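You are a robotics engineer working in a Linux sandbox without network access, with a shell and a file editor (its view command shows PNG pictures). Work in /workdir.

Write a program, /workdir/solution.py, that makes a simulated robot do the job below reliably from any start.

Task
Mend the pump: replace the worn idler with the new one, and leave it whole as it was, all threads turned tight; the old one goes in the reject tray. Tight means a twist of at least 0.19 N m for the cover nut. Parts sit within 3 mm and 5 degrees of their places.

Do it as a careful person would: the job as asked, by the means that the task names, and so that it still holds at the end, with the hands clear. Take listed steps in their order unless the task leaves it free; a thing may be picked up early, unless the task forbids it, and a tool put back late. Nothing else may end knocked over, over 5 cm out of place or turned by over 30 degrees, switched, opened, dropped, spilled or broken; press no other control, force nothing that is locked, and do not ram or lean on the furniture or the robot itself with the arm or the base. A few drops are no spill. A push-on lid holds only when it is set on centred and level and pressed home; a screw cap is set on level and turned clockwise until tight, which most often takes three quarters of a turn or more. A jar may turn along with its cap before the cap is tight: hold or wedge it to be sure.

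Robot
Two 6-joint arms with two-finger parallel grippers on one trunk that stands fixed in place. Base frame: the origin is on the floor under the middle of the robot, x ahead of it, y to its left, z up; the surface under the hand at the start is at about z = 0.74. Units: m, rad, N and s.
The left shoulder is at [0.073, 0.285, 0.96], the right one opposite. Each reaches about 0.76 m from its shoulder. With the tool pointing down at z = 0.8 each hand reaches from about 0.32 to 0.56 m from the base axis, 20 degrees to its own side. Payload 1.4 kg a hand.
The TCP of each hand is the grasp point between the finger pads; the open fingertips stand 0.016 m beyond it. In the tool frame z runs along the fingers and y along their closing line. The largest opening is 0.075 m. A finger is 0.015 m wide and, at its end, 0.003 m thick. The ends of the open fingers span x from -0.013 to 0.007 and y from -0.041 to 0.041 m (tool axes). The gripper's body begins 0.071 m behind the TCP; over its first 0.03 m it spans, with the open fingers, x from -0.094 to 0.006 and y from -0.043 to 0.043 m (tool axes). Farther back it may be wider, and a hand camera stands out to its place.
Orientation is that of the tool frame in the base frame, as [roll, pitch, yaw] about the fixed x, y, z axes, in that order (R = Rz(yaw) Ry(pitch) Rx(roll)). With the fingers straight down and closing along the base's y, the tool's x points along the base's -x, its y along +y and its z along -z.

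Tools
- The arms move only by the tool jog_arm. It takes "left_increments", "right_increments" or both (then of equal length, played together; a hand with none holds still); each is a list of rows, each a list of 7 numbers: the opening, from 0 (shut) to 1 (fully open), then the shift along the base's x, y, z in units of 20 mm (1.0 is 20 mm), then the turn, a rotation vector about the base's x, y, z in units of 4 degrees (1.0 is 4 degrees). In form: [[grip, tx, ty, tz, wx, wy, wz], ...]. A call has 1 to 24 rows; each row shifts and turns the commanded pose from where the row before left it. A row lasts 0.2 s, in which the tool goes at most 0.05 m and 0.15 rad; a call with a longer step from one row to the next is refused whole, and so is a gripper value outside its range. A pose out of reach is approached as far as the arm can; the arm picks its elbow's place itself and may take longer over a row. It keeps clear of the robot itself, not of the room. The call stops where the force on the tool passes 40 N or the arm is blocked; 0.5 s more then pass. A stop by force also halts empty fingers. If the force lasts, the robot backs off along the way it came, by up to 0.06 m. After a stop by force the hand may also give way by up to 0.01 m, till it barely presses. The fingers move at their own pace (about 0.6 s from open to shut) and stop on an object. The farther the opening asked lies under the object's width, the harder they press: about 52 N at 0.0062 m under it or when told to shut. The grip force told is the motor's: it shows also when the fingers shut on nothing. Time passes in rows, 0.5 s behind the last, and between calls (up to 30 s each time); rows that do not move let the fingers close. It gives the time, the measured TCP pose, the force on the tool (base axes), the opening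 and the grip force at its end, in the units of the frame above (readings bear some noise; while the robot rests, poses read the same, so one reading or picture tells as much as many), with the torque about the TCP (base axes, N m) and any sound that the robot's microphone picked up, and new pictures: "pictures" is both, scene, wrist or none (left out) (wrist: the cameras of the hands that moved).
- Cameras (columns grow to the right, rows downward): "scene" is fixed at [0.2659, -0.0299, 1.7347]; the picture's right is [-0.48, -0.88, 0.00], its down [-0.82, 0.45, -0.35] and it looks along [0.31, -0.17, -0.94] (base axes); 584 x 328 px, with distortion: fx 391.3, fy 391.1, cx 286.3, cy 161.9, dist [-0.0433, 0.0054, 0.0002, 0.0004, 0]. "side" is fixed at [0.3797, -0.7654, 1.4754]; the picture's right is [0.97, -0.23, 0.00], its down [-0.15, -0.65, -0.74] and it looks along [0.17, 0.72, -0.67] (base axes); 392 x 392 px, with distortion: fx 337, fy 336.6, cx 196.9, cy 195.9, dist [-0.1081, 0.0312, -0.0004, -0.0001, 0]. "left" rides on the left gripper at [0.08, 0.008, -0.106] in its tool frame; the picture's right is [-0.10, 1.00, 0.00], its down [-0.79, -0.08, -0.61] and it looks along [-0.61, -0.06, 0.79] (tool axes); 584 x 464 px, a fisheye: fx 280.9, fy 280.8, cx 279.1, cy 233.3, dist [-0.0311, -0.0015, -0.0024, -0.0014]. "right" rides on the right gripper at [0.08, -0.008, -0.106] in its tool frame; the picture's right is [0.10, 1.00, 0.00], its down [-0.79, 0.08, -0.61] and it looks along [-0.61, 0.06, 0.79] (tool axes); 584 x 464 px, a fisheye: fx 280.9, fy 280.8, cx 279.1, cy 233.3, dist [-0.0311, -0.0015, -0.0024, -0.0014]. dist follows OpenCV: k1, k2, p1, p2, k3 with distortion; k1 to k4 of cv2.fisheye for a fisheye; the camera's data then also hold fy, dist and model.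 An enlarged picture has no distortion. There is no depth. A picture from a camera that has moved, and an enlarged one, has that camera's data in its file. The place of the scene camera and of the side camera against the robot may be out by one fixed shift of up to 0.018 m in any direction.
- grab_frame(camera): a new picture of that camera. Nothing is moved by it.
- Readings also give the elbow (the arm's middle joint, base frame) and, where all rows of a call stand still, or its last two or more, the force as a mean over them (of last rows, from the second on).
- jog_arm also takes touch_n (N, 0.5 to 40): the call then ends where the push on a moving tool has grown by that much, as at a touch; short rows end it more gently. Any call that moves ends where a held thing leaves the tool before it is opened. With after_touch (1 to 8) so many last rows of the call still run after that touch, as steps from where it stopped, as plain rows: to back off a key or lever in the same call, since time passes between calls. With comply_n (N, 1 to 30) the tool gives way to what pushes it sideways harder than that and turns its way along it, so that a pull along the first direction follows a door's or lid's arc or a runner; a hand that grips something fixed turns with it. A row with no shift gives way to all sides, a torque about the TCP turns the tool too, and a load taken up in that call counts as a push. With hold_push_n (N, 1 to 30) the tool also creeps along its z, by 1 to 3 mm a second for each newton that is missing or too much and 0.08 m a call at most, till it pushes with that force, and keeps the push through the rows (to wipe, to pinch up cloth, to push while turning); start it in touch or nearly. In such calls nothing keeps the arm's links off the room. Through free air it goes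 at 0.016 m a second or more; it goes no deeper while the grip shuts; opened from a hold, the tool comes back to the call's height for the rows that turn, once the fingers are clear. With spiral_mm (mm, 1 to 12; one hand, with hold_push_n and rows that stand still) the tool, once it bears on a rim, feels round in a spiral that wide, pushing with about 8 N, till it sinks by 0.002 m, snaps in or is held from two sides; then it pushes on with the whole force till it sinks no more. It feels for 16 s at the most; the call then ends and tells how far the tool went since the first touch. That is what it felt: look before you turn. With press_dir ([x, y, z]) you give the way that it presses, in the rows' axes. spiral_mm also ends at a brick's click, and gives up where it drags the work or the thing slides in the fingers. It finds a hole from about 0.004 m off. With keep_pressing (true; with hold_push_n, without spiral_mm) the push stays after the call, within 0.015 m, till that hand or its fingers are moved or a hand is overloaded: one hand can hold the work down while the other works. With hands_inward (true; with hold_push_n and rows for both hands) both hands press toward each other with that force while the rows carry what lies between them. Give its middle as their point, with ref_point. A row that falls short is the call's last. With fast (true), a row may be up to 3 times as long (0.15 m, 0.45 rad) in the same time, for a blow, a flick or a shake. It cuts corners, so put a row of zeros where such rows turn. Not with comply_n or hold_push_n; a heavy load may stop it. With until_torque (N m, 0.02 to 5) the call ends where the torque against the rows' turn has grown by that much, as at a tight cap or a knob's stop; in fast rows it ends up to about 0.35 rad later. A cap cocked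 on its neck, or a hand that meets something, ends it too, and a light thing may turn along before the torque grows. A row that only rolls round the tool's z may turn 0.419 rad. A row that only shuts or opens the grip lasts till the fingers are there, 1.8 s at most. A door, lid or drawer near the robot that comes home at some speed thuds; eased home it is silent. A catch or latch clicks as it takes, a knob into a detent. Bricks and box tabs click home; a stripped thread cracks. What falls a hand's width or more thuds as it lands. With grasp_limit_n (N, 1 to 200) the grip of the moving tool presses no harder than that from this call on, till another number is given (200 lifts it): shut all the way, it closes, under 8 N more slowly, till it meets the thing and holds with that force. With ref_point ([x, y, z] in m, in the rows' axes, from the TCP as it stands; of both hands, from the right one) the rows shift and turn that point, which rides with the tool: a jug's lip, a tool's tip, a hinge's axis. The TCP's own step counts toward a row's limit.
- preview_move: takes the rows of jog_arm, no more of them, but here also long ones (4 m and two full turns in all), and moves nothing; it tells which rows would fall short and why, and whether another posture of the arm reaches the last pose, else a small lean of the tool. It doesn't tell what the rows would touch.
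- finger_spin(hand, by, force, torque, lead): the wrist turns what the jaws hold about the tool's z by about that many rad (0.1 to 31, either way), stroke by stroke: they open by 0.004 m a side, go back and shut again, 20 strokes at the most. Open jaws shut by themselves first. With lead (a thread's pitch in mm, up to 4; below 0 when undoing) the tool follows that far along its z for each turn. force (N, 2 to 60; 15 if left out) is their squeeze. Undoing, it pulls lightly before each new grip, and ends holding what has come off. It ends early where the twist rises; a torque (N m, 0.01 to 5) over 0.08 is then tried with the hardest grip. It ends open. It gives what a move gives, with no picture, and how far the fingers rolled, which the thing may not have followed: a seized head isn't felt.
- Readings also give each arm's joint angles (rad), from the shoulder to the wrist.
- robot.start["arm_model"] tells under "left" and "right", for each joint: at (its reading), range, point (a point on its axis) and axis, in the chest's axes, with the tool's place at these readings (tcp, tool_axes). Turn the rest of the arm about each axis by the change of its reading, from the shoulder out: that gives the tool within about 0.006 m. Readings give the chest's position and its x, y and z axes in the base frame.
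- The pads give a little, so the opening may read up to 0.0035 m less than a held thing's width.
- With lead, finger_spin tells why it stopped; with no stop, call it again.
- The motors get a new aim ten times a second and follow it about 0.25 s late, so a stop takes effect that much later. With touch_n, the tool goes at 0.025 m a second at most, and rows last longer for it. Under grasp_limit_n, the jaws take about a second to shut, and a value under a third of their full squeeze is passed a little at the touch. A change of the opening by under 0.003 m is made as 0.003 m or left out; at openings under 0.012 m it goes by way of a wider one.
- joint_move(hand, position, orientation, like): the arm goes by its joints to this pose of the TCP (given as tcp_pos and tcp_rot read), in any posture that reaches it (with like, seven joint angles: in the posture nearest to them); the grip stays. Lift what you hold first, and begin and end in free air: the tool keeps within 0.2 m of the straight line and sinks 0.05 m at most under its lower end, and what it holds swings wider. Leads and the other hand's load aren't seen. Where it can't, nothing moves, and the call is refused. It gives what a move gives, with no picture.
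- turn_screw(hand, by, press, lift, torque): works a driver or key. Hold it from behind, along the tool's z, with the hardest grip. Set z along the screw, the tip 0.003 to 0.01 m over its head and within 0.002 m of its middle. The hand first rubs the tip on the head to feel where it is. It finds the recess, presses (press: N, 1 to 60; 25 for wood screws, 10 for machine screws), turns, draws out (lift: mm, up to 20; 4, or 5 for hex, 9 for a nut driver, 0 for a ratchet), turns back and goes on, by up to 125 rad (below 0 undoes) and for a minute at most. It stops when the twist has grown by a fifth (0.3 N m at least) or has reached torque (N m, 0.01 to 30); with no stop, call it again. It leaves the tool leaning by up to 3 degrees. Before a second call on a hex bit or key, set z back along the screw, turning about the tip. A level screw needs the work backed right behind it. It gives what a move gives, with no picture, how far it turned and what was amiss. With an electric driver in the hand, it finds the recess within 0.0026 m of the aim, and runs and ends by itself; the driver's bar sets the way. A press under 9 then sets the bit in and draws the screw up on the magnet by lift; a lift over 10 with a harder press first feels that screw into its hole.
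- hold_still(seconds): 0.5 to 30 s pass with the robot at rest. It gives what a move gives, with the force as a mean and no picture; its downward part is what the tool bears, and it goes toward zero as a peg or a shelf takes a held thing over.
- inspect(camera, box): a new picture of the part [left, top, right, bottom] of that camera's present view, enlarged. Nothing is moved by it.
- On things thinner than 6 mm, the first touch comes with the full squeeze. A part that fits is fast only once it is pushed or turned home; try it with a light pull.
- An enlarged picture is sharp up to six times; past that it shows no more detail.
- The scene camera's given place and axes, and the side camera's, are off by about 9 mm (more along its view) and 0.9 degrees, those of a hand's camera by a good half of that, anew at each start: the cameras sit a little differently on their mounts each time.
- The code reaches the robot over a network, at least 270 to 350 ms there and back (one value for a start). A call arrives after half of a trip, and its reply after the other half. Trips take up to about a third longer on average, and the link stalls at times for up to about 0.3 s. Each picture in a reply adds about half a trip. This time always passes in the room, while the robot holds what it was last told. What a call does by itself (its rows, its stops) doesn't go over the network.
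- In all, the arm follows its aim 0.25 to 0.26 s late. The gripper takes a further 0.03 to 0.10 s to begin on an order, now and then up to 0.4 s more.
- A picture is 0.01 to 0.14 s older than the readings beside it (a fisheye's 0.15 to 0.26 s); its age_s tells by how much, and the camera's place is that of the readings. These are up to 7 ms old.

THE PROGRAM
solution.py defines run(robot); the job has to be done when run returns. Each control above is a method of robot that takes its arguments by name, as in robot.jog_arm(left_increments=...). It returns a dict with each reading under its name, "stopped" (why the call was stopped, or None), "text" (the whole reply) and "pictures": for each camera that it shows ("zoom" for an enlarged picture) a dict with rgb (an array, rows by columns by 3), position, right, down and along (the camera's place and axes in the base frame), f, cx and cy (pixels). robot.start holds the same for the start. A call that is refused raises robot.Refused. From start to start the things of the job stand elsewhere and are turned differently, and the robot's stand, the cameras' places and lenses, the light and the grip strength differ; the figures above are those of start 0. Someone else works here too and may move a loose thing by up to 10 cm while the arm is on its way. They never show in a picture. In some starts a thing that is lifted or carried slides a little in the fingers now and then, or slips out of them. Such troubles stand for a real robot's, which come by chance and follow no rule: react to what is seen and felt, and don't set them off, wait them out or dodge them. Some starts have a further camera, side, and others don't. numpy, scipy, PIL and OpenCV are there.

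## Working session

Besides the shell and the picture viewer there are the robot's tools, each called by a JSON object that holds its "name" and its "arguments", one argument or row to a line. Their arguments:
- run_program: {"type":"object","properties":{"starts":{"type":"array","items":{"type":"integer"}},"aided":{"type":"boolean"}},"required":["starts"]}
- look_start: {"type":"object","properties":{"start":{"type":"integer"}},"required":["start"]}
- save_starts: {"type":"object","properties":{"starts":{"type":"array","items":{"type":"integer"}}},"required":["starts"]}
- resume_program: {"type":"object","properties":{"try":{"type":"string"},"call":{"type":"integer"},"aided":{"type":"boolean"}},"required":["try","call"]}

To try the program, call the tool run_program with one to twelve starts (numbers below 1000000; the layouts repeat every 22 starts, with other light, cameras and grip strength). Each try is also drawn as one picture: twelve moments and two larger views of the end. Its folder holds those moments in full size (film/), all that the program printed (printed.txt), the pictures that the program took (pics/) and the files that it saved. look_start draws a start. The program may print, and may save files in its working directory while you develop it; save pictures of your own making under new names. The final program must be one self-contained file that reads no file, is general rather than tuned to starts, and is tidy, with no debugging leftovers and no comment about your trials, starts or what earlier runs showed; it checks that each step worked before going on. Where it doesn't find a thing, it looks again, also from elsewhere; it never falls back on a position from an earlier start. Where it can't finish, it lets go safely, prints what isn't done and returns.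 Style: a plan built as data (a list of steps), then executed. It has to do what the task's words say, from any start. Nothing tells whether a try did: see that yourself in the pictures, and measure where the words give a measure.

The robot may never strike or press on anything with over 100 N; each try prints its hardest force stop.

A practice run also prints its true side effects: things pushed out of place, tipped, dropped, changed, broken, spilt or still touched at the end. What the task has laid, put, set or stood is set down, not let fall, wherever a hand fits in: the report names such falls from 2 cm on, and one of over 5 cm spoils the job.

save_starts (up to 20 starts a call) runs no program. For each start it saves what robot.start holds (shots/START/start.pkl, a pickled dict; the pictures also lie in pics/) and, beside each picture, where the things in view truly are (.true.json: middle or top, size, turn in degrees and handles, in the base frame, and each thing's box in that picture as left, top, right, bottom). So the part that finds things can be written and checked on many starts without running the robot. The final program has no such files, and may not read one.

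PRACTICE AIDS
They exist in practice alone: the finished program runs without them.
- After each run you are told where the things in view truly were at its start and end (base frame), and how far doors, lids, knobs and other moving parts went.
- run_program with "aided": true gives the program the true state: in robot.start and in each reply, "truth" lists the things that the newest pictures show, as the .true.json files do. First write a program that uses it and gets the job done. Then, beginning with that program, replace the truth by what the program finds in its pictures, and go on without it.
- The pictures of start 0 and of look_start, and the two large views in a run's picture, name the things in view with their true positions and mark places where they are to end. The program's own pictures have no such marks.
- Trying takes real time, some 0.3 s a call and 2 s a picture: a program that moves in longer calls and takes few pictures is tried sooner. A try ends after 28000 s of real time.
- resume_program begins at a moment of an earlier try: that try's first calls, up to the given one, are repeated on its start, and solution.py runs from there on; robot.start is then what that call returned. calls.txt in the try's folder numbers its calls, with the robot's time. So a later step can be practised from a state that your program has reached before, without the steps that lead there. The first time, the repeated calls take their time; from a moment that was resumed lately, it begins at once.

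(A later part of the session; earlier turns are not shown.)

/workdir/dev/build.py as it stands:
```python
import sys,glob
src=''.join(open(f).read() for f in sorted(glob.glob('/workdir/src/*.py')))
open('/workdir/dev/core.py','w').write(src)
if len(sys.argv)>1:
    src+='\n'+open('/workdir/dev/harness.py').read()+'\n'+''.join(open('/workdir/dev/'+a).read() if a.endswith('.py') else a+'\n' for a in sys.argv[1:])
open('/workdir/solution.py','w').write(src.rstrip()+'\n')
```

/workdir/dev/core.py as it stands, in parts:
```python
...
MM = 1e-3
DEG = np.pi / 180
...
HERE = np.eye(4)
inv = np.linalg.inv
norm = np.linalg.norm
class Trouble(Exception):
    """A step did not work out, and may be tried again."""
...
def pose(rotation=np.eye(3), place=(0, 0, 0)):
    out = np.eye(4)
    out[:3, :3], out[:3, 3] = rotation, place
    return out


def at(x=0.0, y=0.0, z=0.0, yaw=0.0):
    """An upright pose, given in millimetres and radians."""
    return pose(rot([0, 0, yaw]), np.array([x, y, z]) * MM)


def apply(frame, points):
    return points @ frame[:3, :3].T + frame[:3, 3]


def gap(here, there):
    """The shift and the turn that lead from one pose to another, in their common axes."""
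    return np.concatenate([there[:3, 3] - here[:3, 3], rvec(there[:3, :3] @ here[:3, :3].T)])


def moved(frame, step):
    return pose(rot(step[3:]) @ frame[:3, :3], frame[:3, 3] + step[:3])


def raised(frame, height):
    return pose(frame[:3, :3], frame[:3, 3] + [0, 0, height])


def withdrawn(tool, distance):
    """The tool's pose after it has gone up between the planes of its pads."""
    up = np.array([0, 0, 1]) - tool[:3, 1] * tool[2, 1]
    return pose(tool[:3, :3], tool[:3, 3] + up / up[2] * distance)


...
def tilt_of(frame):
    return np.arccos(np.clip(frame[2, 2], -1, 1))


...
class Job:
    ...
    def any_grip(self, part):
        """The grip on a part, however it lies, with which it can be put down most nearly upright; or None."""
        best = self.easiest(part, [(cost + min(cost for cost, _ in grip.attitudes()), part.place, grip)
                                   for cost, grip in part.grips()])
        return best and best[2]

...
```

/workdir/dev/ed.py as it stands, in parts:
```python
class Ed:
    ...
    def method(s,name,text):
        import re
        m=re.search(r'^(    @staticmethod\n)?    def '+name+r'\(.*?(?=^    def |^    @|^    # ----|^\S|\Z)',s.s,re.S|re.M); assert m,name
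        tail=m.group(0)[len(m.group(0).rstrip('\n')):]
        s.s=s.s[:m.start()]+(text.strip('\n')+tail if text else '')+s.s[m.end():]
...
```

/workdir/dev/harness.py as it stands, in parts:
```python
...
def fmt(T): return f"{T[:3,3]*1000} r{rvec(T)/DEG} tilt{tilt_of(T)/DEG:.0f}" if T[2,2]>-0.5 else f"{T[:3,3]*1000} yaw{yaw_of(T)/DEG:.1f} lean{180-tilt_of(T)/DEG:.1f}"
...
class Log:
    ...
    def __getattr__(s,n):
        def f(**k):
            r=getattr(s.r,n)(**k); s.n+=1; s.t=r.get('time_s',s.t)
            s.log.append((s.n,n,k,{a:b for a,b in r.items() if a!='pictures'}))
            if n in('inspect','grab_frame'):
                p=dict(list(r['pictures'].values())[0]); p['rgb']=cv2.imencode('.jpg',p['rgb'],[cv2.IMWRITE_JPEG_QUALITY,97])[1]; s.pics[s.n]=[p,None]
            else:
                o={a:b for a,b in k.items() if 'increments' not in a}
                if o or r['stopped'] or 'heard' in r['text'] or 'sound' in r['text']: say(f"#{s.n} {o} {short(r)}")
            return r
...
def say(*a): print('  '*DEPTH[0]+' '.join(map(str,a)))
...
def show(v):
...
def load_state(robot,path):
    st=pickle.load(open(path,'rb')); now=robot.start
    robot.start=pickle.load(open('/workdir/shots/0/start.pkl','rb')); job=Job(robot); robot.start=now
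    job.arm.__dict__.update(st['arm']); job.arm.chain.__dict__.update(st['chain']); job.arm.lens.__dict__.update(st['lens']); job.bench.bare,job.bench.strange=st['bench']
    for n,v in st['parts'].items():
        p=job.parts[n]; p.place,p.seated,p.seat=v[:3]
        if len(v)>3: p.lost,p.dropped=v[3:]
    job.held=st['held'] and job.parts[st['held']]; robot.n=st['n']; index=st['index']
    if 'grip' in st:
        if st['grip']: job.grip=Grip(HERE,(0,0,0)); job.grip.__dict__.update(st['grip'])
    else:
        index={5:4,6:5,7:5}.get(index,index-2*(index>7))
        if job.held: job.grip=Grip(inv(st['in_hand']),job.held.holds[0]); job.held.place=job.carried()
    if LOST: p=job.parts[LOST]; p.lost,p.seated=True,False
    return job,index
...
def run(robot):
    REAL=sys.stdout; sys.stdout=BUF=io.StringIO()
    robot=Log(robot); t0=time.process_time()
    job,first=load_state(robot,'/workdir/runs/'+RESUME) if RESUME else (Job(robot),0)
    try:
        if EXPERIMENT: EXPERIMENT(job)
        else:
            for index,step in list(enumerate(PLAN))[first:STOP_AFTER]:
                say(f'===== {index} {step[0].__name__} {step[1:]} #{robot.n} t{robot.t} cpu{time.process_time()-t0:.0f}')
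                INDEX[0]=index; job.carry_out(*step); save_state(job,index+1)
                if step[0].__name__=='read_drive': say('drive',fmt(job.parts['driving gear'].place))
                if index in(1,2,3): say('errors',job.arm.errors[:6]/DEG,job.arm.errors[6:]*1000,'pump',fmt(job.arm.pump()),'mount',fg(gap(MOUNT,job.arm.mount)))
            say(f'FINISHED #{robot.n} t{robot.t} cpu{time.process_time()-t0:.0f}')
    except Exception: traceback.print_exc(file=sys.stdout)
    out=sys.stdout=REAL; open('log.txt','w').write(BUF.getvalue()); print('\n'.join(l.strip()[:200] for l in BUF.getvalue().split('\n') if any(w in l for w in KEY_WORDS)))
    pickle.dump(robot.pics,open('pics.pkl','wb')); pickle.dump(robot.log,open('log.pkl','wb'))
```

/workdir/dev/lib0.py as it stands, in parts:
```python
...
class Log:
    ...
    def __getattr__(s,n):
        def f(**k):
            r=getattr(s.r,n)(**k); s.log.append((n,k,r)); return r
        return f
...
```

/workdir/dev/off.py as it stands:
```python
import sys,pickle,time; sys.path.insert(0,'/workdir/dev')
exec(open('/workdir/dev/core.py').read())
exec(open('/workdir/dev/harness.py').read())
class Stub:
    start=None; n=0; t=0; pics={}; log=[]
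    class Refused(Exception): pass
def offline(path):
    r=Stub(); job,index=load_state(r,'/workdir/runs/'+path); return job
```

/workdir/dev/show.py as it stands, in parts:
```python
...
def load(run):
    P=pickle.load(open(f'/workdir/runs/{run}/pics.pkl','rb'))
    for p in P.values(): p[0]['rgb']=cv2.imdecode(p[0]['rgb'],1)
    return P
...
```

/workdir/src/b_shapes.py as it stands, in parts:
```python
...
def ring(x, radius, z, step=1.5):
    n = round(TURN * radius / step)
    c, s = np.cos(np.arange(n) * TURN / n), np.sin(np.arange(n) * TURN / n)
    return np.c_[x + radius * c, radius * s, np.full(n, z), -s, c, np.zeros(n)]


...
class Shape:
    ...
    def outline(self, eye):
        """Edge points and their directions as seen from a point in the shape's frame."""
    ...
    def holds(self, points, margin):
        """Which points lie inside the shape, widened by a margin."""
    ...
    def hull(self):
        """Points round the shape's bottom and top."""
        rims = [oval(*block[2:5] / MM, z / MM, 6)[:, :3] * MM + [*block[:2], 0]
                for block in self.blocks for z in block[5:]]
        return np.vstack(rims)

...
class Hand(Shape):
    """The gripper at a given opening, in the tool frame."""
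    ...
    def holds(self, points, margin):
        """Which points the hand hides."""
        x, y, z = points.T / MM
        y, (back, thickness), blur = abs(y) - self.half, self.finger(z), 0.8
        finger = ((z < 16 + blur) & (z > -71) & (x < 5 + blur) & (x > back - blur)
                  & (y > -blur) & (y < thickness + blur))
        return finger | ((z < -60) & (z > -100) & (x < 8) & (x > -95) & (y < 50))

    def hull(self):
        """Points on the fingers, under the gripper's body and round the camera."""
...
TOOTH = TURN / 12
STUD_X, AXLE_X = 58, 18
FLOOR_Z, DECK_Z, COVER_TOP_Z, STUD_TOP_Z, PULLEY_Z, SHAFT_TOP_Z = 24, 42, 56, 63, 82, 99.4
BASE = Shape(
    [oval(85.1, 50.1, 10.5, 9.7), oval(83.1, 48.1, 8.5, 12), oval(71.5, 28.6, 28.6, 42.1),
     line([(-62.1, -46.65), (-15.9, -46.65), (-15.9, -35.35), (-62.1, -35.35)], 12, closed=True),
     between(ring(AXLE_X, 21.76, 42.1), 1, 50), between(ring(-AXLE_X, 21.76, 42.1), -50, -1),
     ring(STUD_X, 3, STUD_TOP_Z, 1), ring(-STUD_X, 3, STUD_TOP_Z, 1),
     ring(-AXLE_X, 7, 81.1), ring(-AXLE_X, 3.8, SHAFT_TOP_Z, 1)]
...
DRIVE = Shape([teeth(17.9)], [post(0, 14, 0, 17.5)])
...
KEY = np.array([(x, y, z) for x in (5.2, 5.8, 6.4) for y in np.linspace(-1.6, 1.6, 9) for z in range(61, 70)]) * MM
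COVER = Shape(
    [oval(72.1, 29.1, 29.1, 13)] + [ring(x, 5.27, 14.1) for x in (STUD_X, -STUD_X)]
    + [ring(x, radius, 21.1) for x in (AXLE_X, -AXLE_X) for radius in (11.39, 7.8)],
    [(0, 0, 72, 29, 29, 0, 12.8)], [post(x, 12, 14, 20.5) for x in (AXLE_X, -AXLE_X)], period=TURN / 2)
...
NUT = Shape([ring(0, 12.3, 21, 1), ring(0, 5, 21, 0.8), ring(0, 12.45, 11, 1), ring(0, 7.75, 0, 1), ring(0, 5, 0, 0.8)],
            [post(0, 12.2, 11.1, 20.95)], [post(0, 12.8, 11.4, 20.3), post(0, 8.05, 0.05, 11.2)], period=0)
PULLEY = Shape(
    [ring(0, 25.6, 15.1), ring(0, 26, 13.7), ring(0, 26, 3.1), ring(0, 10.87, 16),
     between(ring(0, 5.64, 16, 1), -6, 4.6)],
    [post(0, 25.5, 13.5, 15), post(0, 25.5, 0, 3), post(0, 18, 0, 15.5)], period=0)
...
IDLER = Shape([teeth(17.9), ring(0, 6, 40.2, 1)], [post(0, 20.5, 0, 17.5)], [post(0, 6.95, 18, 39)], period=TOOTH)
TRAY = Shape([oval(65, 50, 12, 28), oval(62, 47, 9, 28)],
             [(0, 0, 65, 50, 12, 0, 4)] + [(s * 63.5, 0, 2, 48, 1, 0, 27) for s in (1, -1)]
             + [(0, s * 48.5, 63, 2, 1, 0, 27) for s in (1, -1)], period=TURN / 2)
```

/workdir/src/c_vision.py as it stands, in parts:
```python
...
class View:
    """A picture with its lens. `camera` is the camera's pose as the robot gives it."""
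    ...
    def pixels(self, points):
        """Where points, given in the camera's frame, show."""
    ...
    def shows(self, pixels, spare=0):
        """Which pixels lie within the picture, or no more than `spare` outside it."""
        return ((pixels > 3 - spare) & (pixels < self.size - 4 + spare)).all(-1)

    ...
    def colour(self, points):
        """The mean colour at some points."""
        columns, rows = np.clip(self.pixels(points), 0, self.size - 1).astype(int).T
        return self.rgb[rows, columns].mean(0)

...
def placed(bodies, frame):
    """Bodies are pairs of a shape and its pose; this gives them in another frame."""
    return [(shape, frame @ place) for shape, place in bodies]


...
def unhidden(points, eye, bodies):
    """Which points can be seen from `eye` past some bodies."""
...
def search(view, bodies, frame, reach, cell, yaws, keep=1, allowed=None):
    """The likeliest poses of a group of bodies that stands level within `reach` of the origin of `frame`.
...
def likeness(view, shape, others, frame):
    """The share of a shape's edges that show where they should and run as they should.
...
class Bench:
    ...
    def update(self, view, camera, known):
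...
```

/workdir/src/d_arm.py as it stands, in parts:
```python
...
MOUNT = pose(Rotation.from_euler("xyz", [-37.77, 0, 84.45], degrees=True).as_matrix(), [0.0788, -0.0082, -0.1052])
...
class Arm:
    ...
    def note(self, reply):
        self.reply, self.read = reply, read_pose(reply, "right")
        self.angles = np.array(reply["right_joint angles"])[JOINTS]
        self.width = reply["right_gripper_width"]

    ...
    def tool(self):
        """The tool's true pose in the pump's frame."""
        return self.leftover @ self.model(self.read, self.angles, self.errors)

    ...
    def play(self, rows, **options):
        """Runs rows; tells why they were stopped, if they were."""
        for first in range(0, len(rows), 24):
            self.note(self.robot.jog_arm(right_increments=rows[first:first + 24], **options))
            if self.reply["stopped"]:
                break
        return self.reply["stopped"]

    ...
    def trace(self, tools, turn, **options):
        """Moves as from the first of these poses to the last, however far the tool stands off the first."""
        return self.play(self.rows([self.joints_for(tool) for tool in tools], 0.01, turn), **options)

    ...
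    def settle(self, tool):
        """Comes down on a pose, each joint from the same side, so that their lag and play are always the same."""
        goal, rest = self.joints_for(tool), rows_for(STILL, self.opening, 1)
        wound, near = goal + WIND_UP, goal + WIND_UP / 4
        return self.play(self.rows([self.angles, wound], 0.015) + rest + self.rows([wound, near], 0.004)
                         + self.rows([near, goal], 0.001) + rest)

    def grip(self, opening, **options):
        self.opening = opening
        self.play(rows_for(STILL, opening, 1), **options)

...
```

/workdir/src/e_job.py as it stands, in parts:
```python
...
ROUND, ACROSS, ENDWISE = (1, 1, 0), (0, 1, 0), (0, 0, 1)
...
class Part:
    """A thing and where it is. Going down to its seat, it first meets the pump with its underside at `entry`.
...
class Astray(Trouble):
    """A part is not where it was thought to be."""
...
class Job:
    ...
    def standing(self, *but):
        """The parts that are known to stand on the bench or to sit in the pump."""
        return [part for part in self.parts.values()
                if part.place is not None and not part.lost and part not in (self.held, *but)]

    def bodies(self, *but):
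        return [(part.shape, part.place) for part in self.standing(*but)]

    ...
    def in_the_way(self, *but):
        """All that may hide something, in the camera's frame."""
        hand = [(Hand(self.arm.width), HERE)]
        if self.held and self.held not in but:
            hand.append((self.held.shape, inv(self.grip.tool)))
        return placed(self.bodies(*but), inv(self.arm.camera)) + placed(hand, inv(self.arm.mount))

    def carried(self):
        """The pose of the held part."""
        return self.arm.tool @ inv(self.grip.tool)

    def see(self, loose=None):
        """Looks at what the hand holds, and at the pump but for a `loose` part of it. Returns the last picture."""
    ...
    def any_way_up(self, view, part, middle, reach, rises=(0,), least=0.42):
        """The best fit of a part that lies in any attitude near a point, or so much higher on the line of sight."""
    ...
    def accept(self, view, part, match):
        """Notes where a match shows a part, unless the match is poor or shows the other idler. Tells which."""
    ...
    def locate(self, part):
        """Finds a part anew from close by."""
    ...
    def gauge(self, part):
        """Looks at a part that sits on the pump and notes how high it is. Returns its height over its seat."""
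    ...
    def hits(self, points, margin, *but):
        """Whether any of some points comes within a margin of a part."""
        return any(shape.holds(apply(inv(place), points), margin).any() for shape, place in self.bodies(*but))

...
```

View /workdir/dev/m1.png

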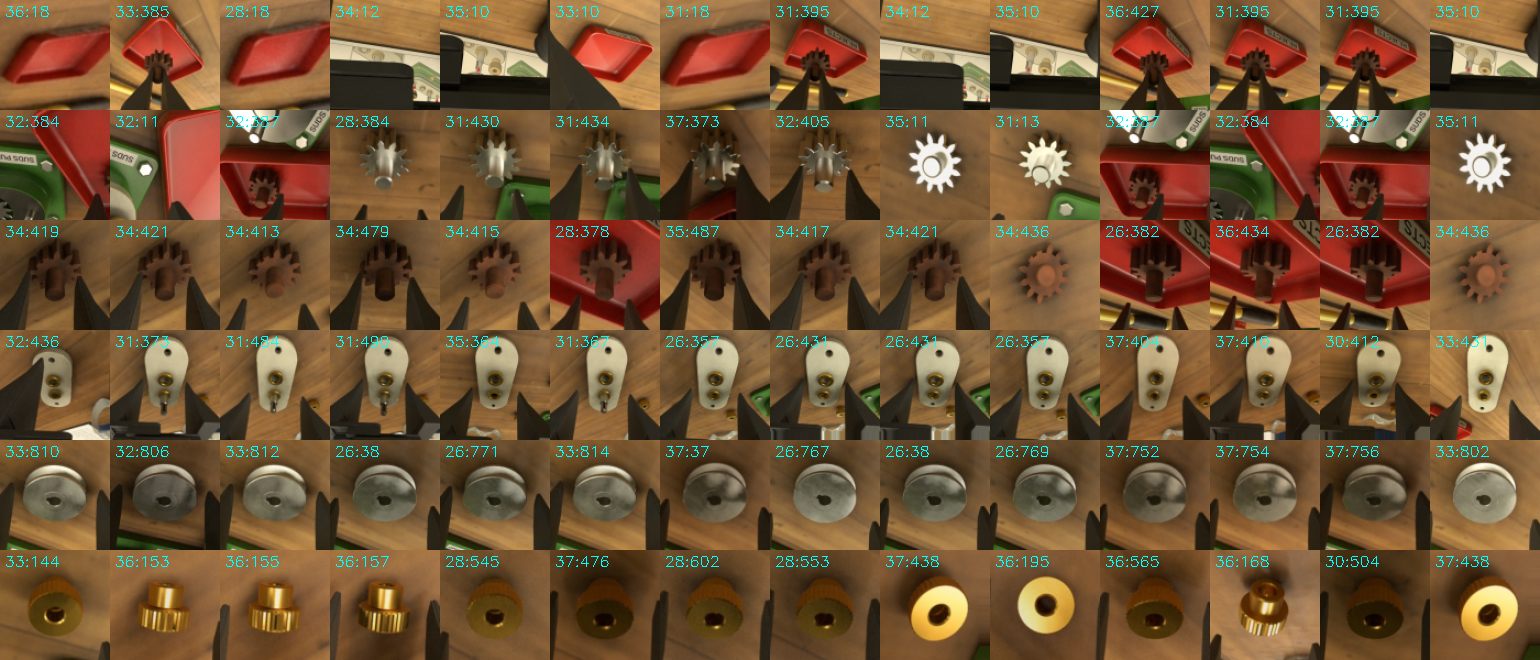

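```bash
cd /workdir/dev && python3 - <<'E'
from ed import Ed
with Ed('b_shapes.py') as e:
    e('''    def heights(self, place):''','''    def core(self):
        """Points well within the shape's outline."""
        return self.middle + 0.6 * (self.hull() - self.middle)

    def heights(self, place):''')
    e('''        return np.array(points, float) * MM


TOOTH''','''        return np.array(points, float) * MM


def closing(wide, narrow):
    """The points that the hand passes as it goes from one opening to another."""
    return np.vstack([Hand(opening).hull() for opening in np.linspace(wide, narrow, 4)])


TOOTH''')
with Ed('c_vision.py') as e:
    e.method('colour','''
    def colours(self, points):
        columns, rows = np.clip(self.pixels(points), 0, self.size - 1).astype(int).T
        return self.rgb[rows, columns] + 10.0
''')
with Ed('d_arm.py') as e:
    e('''MOUNT = pose(Rotation.from_euler("xyz", [-37.77, 0, 84.45], degrees=True).as_matrix(), [0.0788, -0.0082, -0.1052])
''','')
    e('''        self.mount = MOUNT
        self.opening''','''        self.opening''')
    e('''        self.note(robot.start)

''','''        self.note(robot.start)
        self.mount = self.told_mount = inv(self.read) @ self.lens.camera

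''')
    e.method('taken','''
    def taken(self, picture):
        """A picture as a view. Its camera's place is steadier than the tool's reading, and stands in for it."""
        view = View(picture)
        self.told_mount = moved(self.told_mount, 0.1 * gap(self.told_mount, inv(self.read) @ view.camera))
        self.read = view.camera @ inv(self.told_mount)
        return view
''')
    e("body, frame = [(hand, HERE)], inv(MOUNT)","body, frame = [(hand, HERE)], inv(self.told_mount)")
    e.method('go','''
    def go(self, *tools, pace=0.025, **options):
        """Moves through some poses. If the tool is held back on the way, the arm stops pushing."""
        stopped = self.play(self.rows([self.angles, *map(self.joints_for, tools)], pace), **options)
        if not stopped and norm(gap(self.tool, tools[-1])[:3]) > 16 * MM:
            self.trace([tools[-1], self.tool])
            return "something is in its way"
        return stopped
''')
    e("def trace(self, tools, turn, **options):","def trace(self, tools, turn=0.14, **options):")
with Ed('e_job.py') as e:
    e("COVER: [(11, 57.5, ACROSS)],","COVER: [(12, 57.5, ACROSS)],")
    e('''

class Grip:''','''
RED, RUST = [(1.6, 6), (1, 1.7)], [(1.35, 2.1), (1.25, 1.8)]
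GREY, BRASS = [(0.93, 1.3), (0.93, 1.7)], [(1, 1.9), (1.75, 5)]


class Grip:'''[1:] if 0 else '''
RED, RUST = [(1.6, 6), (1, 1.7)], [(1.35, 2.1), (1.25, 1.8)]
GREY, BRASS = [(0.93, 1.3), (0.93, 1.7)], [(1, 1.9), (1.7, 5)]


class Grip:''')
    e('''GREATEST_TILT = {PULLEY: 90 * DEG, NUT: 180 * DEG, COVER: 45 * DEG, IDLER: 135 * DEG}

RED''','''GREATEST_TILT = {PULLEY: 90 * DEG, NUT: 180 * DEG, COVER: 45 * DEG, IDLER: 135 * DEG}
RED''')
    e('''    may close; the first hold is the usual one."""

    def __init__(self, name, shape, seat=None, entry=0, seated=True):
        self.name, self.shape, self.seat, self.entry = name, shape, seat, entry * MM
''','''    may close; the first hold is the usual one. Its colour is the range of red over green and of green over blue."""

    def __init__(self, name, shape, colour=None, seat=None, entry=0, seated=True):
        self.name, self.shape, self.colour, self.seat, self.entry = name, shape, colour, seat, entry * MM
''')
    e('''            height, width, closing = hold
''','''            height, width, axes = hold
''')
    e("norm(hand[:, 1] * closing) < 0.82","norm(hand[:, 1] * axes) < 0.82")
    e("hand[:, 1] * closing) @ hand","hand[:, 1] * axes) @ hand")
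    e('''            Part("housing", BASE, HERE),
            Part("driving gear", DRIVE, at(-AXLE_X, 0, FLOOR_Z)),
            Part("tray", TRAY, seated=False),
            Part("pulley", PULLEY, at(-AXLE_X, 0, PULLEY_Z), SHAFT_TOP_Z),
            Part("first nut", NUT, at(STUD_X, 0, COVER_TOP_Z), STUD_TOP_Z),
            Part("second nut", NUT, at(-STUD_X, 0, COVER_TOP_Z), STUD_TOP_Z),
            Part("cover", COVER, at(0, 0, DECK_Z), SHAFT_TOP_Z),
            Part("worn idler", IDLER, at(AXLE_X, 0, FLOOR_Z, TOOTH / 2), DECK_Z),
            Part("new idler", IDLER, at(AXLE_X, 0, FLOOR_Z, TOOTH / 2), DECK_Z, seated=False))}
''','''            Part("housing", BASE, seat=HERE),
            Part("driving gear", DRIVE, seat=at(-AXLE_X, 0, FLOOR_Z)),
            Part("tray", TRAY, RED, seated=False),
            Part("pulley", PULLEY, GREY, at(-AXLE_X, 0, PULLEY_Z), SHAFT_TOP_Z),
            Part("first nut", NUT, BRASS, at(STUD_X, 0, COVER_TOP_Z), STUD_TOP_Z),
            Part("second nut", NUT, BRASS, at(-STUD_X, 0, COVER_TOP_Z), STUD_TOP_Z),
            Part("cover", COVER, GREY, at(0, 0, DECK_Z), SHAFT_TOP_Z),
            Part("worn idler", IDLER, RUST, at(AXLE_X, 0, FLOOR_Z, TOOTH / 2), DECK_Z),
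            Part("new idler", IDLER, GREY, at(AXLE_X, 0, FLOOR_Z, TOOTH / 2), DECK_Z, seated=False))}
''')
    e.method('may_lie','''
    def may_lie(self, part, place):
        """Whether a loose part can be at a pose: not under the bench, high above it or inside another part."""
        core = apply(place, part.shape.core())
        return -15 * MM < part.shape.heights(place)[0] < 105 * MM and all(
            other.holds(apply(inv(there), core), 0).mean() < 0.1 for other, there in self.bodies(part))

    def has_colour(self, view, part, frame):
        """Whether a picture shows a part's colour at a pose."""
        core = apply(frame, part.shape.core())
        colours = view.colours(core[view.shows(view.pixels(core)) & unhidden(core, np.zeros(3), self.in_the_way(part))])
        return len(colours) > 5 and all(low < np.median(ratios) < high for (low, high), ratios
                                        in zip(part.colour, (colours[:, :2] / colours[:, 1:]).T))
''')
    e('''                if rating > least:
''','''                if rating > least and self.has_colour(view, part, match.frame):
''')
    e('''        """Notes where a match shows a part, unless the match is poor or shows the other idler. Tells which."""
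        shape, frame = part.shape, match.frame
        if match.support < 0.5 or match.count < 60:
            return False
        upright = tilt_of(self.arm.camera @ frame) < 4 * DEG
        if shape is IDLER and upright:
            red, green, _ = view.colour(apply(frame, ring(0, 3, 40)[:, :3] * MM))
            if (red > 1.28 * green) != (part.name == "worn idler"):
                return False
        seen = self.arm.camera @ frame
''','''        """Notes where a match shows a part, unless the match is poor or of the wrong colour. Tells which."""
        shape, frame = part.shape, match.frame
        if match.support < 0.5 or match.count < 60 or not self.has_colour(view, part, frame):
            return False
        seen = self.arm.camera @ frame
        upright = tilt_of(seen) < 4 * DEG
''')
    e('''        if shape is NUT and upright and (abs(gap(part.seat, part.place)[:3]) < [4 * MM, 4 * MM, 12 * MM]).all():
            part.place, part.seated = raised(part.seat, part.place[2, 3] - part.seat[2, 3]), True
''','''        if part.holds and upright and norm(gap(part.seat, seen)[:2]) < 4 * MM and seen[2, 3] < part.entry + 4 * MM:
            part.place[:2, 3], part.seated = part.seat[:2, 3], True
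''')
    e('''        if part.holds and (rating := likeness(view, shape, others, match.frame)) < 0.55:
            other = self.any_way_up(view, part, middle, reach + 15 * MM, least=max(rating + 0.05, 0.42))
            match = other if other.count or rating < 0.35 else match
        return self.accept(view, part, match)
''','''        rating = likeness(view, shape, others, match.frame) if part.holds else 1
        if rating < (0.58 if shape is NUT else 0.42) and part in self.standing():
            other = self.any_way_up(view, part, middle, reach + 15 * MM, least=max(rating + 0.05, 0.42))
            if self.accept(view, part, other):
                return True
        return rating > 0.3 and self.accept(view, part, match)
''')
    e('''        if part.seated or part is self.held:
            self.see()
''','''        if part is self.held or (part.seated and not part.dropped):
            self.see()
        elif part.seated:
            self.gauge(part)
''')
    e('''        closing = apply(tool, np.vstack([Hand(width).hull() for width in np.linspace(grip.width, grip.opening, 4)]))
        if self.hits(closing, 0, part) or self.hits(points, 2.5 * MM, part):
''','''        if self.hits(points, 2.5 * MM, part) or self.hits(apply(tool, closing(grip.opening, grip.width)), 0, part):
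''')
    e.method('check','''
    def check(self, stopped=None):
        """Makes sure that a move ran through and that the hand still holds what it held.

        If the part has slipped and the fingers have caught anything else, that is lowered before they open."""
        arm = self.arm
        if self.held and arm.width < self.grip.width - 5 * MM:
            part, self.held = self.held, None
            arm.grip(0)
            if arm.width > 3 * MM:
                arm.go(raised(arm.tool, 20 * MM - arm.tool[2, 3]), pace=0.003, touch_n=10)
            arm.grip(arm.width + 10 * MM)
            part.place, part.dropped = self.carried(), True
            raise Astray(part, "left the fingers")
        if stopped:
            raise Trouble(f"the arm was stopped: {stopped}")
''')
    e('''        start, points = arm.tool, Hand(max(opening, arm.width)).hull()
        if self.held:
            points = np.vstack([points, apply(inv(self.grip.tool), self.held.shape.hull())])
''','''        start, points = arm.tool, closing(max(opening, arm.width), 10 * MM)
        if self.held:
            points = np.vstack([Hand(arm.width).hull(), apply(inv(self.grip.tool), self.held.shape.hull())])
''')
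    e.method('steer','''
    def steer(self, part, aim, allowed):
        """Brings the tool to the pose that `aim` gives, looking at the part again after each move."""
        arm = self.arm
        for attempt in range(12):
            step = gap(arm.tool, aim())
            miss = norm(np.r_[step[:2], step[2] / 4, step[3:] * part.shape.high[0] * 0.7])
            if attempt and miss < allowed * (1 + max(0, attempt - 2) / 4):
                return
            if attempt > 3 and norm(step[:3]) > 7 * MM:
                break
            self.check(arm.settle(moved(arm.tool, step * (0.5 if attempt > 1 and miss < 2 * MM else 1))))
            self.locate(part)
        raise Trouble(f"the hand does not come to rest at the {part.name}")
''')
    e('''        self.check(arm.go(withdrawn(arm.tool, (part.place @ grip.tool)[2, 3] - arm.tool[2, 3]), pace=0.003))
''','''        self.check(arm.settle(withdrawn(arm.tool, (part.place @ grip.tool)[2, 3] - arm.tool[2, 3])))
''')
    e("for force in 25, 32, 39:","for force in 20, 30:")
    e("shades = [view.colour(apply(frame, KEY)).mean() for frame in frames]\n            if min(shades) < 0.6 * np.median(shades):",
      "shades = [view.colours(apply(frame, KEY)).mean() for frame in frames]\n            if min(shades) < 0.65 * np.median(shades):")
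E
sed -i "s/,'mount',fg(gap(MOUNT,job.arm.mount))/,'mount',fg(gap(job.arm.told_mount,job.arm.mount))/; s/cv2.IMWRITE_JPEG_QUALITY,97/cv2.IMWRITE_JPEG_QUALITY,93/" harness.py
python3 - <<'E'
p='/workdir/dev/harness.py'; s=open(p).read()
s=s.replace("job.arm.__dict__.update(st['arm']);","job.arm.told_mount=pose(Rotation.from_euler('xyz',[-37.77,0,84.45],degrees=True).as_matrix(),[0.0788,-0.0082,-0.1052]); job.arm.__dict__.update(st['arm']);")
open(p,'w').write(s)
E
cd .. && python3 dev/build.py && sed -n 1,20p src/e_job.py; grep -n "colour(" src/*.py
```

```text
# ---------------------------------------------------------------- the parts

LEANS = {lean * DEG: cost for lean, cost in
         [(10, 0), (0, 0.15), (20, 0.4), (30, 1.5), (40, 3), (-10, 1), (-20, 1.5), (-30, 2.5), (-35, 3.2)]}
YAWS = np.arange(24) * 15 * DEG
PAD = at(2.5, 0, -9)
ROUND, ACROSS, ENDWISE = (1, 1, 0), (0, 1, 0), (0, 0, 1)
HOLDS = {PULLEY: [(9.5, 51, ROUND), (8, 15.5, ENDWISE)],
         NUT: [(15, 25, ROUND), (10.5, 20.5, ENDWISE)],
         COVER: [(12, 57.5, ACROSS)],
         IDLER: [(30, 13, ROUND), (9, 40, ROUND)]}
GREATEST_TILT = {PULLEY: 90 * DEG, NUT: 180 * DEG, COVER: 45 * DEG, IDLER: 135 * DEG}
RED, RUST = [(1.6, 6), (1, 1.7)], [(1.35, 2.1), (1.25, 1.8)]
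GREY, BRASS = [(0.93, 1.3), (0.93, 1.7)], [(1, 1.9), (1.7, 5)]


class Grip:
    """The tool's pose in a part's frame, and how far the fingers open to go round the part."""

    def __init__(self, tool, hold, play=20):
src/e_job.py:212:    def has_colour(self, view, part, frame):
src/e_job.py:233:                if rating > least and self.has_colour(view, part, match.frame):
src/e_job.py:240:        if match.support < 0.5 or match.count < 60 or not self.has_colour(view, part, frame):
```

```bash
cd /workdir && cat > dev/drops.py <<'E'
import random,re
START=int(re.search(r'start(\d+)',os.getcwd()).group(1)) if 'start' in os.getcwd() else 0
RNG=random.Random(START); JOB=[None]
DROPS={s:RNG.randint(3,32) for s in DROP_STEPS if RNG.random()<DROP_P} if START>=DROP_FROM else {}
_init=Job.__init__
def __init(job,robot): _init(job,robot); JOB[0]=job
Job.__init__=__init
def jog_arm(s,**k):
    f=Log.__getattr__(s,'jog_arm'); job=JOB[0]; rows=k.get('right_increments')
    if job.held and INDEX[0] in DROPS and rows and not (job.held.shape is NUT and job.held.seated):
        n=DROPS[INDEX[0]]
        if n<len(rows):
            del DROPS[INDEX[0]]; w=min(1,(job.arm.width+0.004)/0.075)
            f(**{**k,'right_increments':rows[:n]+[[w,*r[1:]] for r in rows[n:n+3]]})
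            r=f(right_increments=[[0]*7]); job.arm.note(r); say('NOTE dropped',job.held.name,fmt(job.carried())); r['stopped']='the held thing left the tool'; return r
        DROPS[INDEX[0]]-=len(rows)
    return f(**k)
Log.jog_arm=jog_arm
E
python3 dev/build.py "DROP_STEPS=(3,6,7,9,11,17);DROP_P=0.45;DROP_FROM=38" drops.py && python3 -c "import solution" && cat > dev/k9.py <<'E'
exec(open('/workdir/dev/off.py').read())
job=offline('031_start26/'+sorted(os.listdir('/workdir/runs/031_start26'),key=lambda f:(not f.startswith('state'),len(f),f))[2])
for n in ('pulley',): print(show(job.any_grip(job.parts[n])))
job=offline('031_start35/state_329.pkl'); print(show(job.any_grip(job.parts['cover'])))
import re,show as sh
for run in ('031_start32','031_start34'):
    P=sh.load(run); log=open(f'/workdir/runs/{run}/log.txt').read()
    for n,name in re.findall(r'examine #(\d+) (.*?) True',log):
        p,s=P[int(n)]; v=View(p); C=s['tool']@s['mount']; pl=s['parts'][name][0]
        B=[(job.parts[k].shape,q) for k,(q,_) in s['parts'].items() if q is not None and k!=name]
        job.in_the_way=lambda *a:placed(B,inv(C))+[(Hand(s['width']),inv(s['mount']))]
        if pl is not None and not job.has_colour(v,job.parts[name],inv(C)@pl): print(run,n,name)
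E
python3 dev/k9.py
```

```text
= any_grip(pulley) -> grip w51 o71 [ 2.01 -3.49 17.93] yaw-60.0 lean10.0
grip w51 o71 [ 2.01 -3.49 17.93] yaw-60.0 lean10.0
= any_grip(cover) -> grip w58 o75 [ 4.02  0.   20.43] yaw0.0 lean10.0
grip w58 o75 [ 4.02  0.   20.43] yaw0.0 lean10.0
031_start32 11 new idler
031_start32 384 new idler
031_start32 387 new idler
031_start34 12 tray
```

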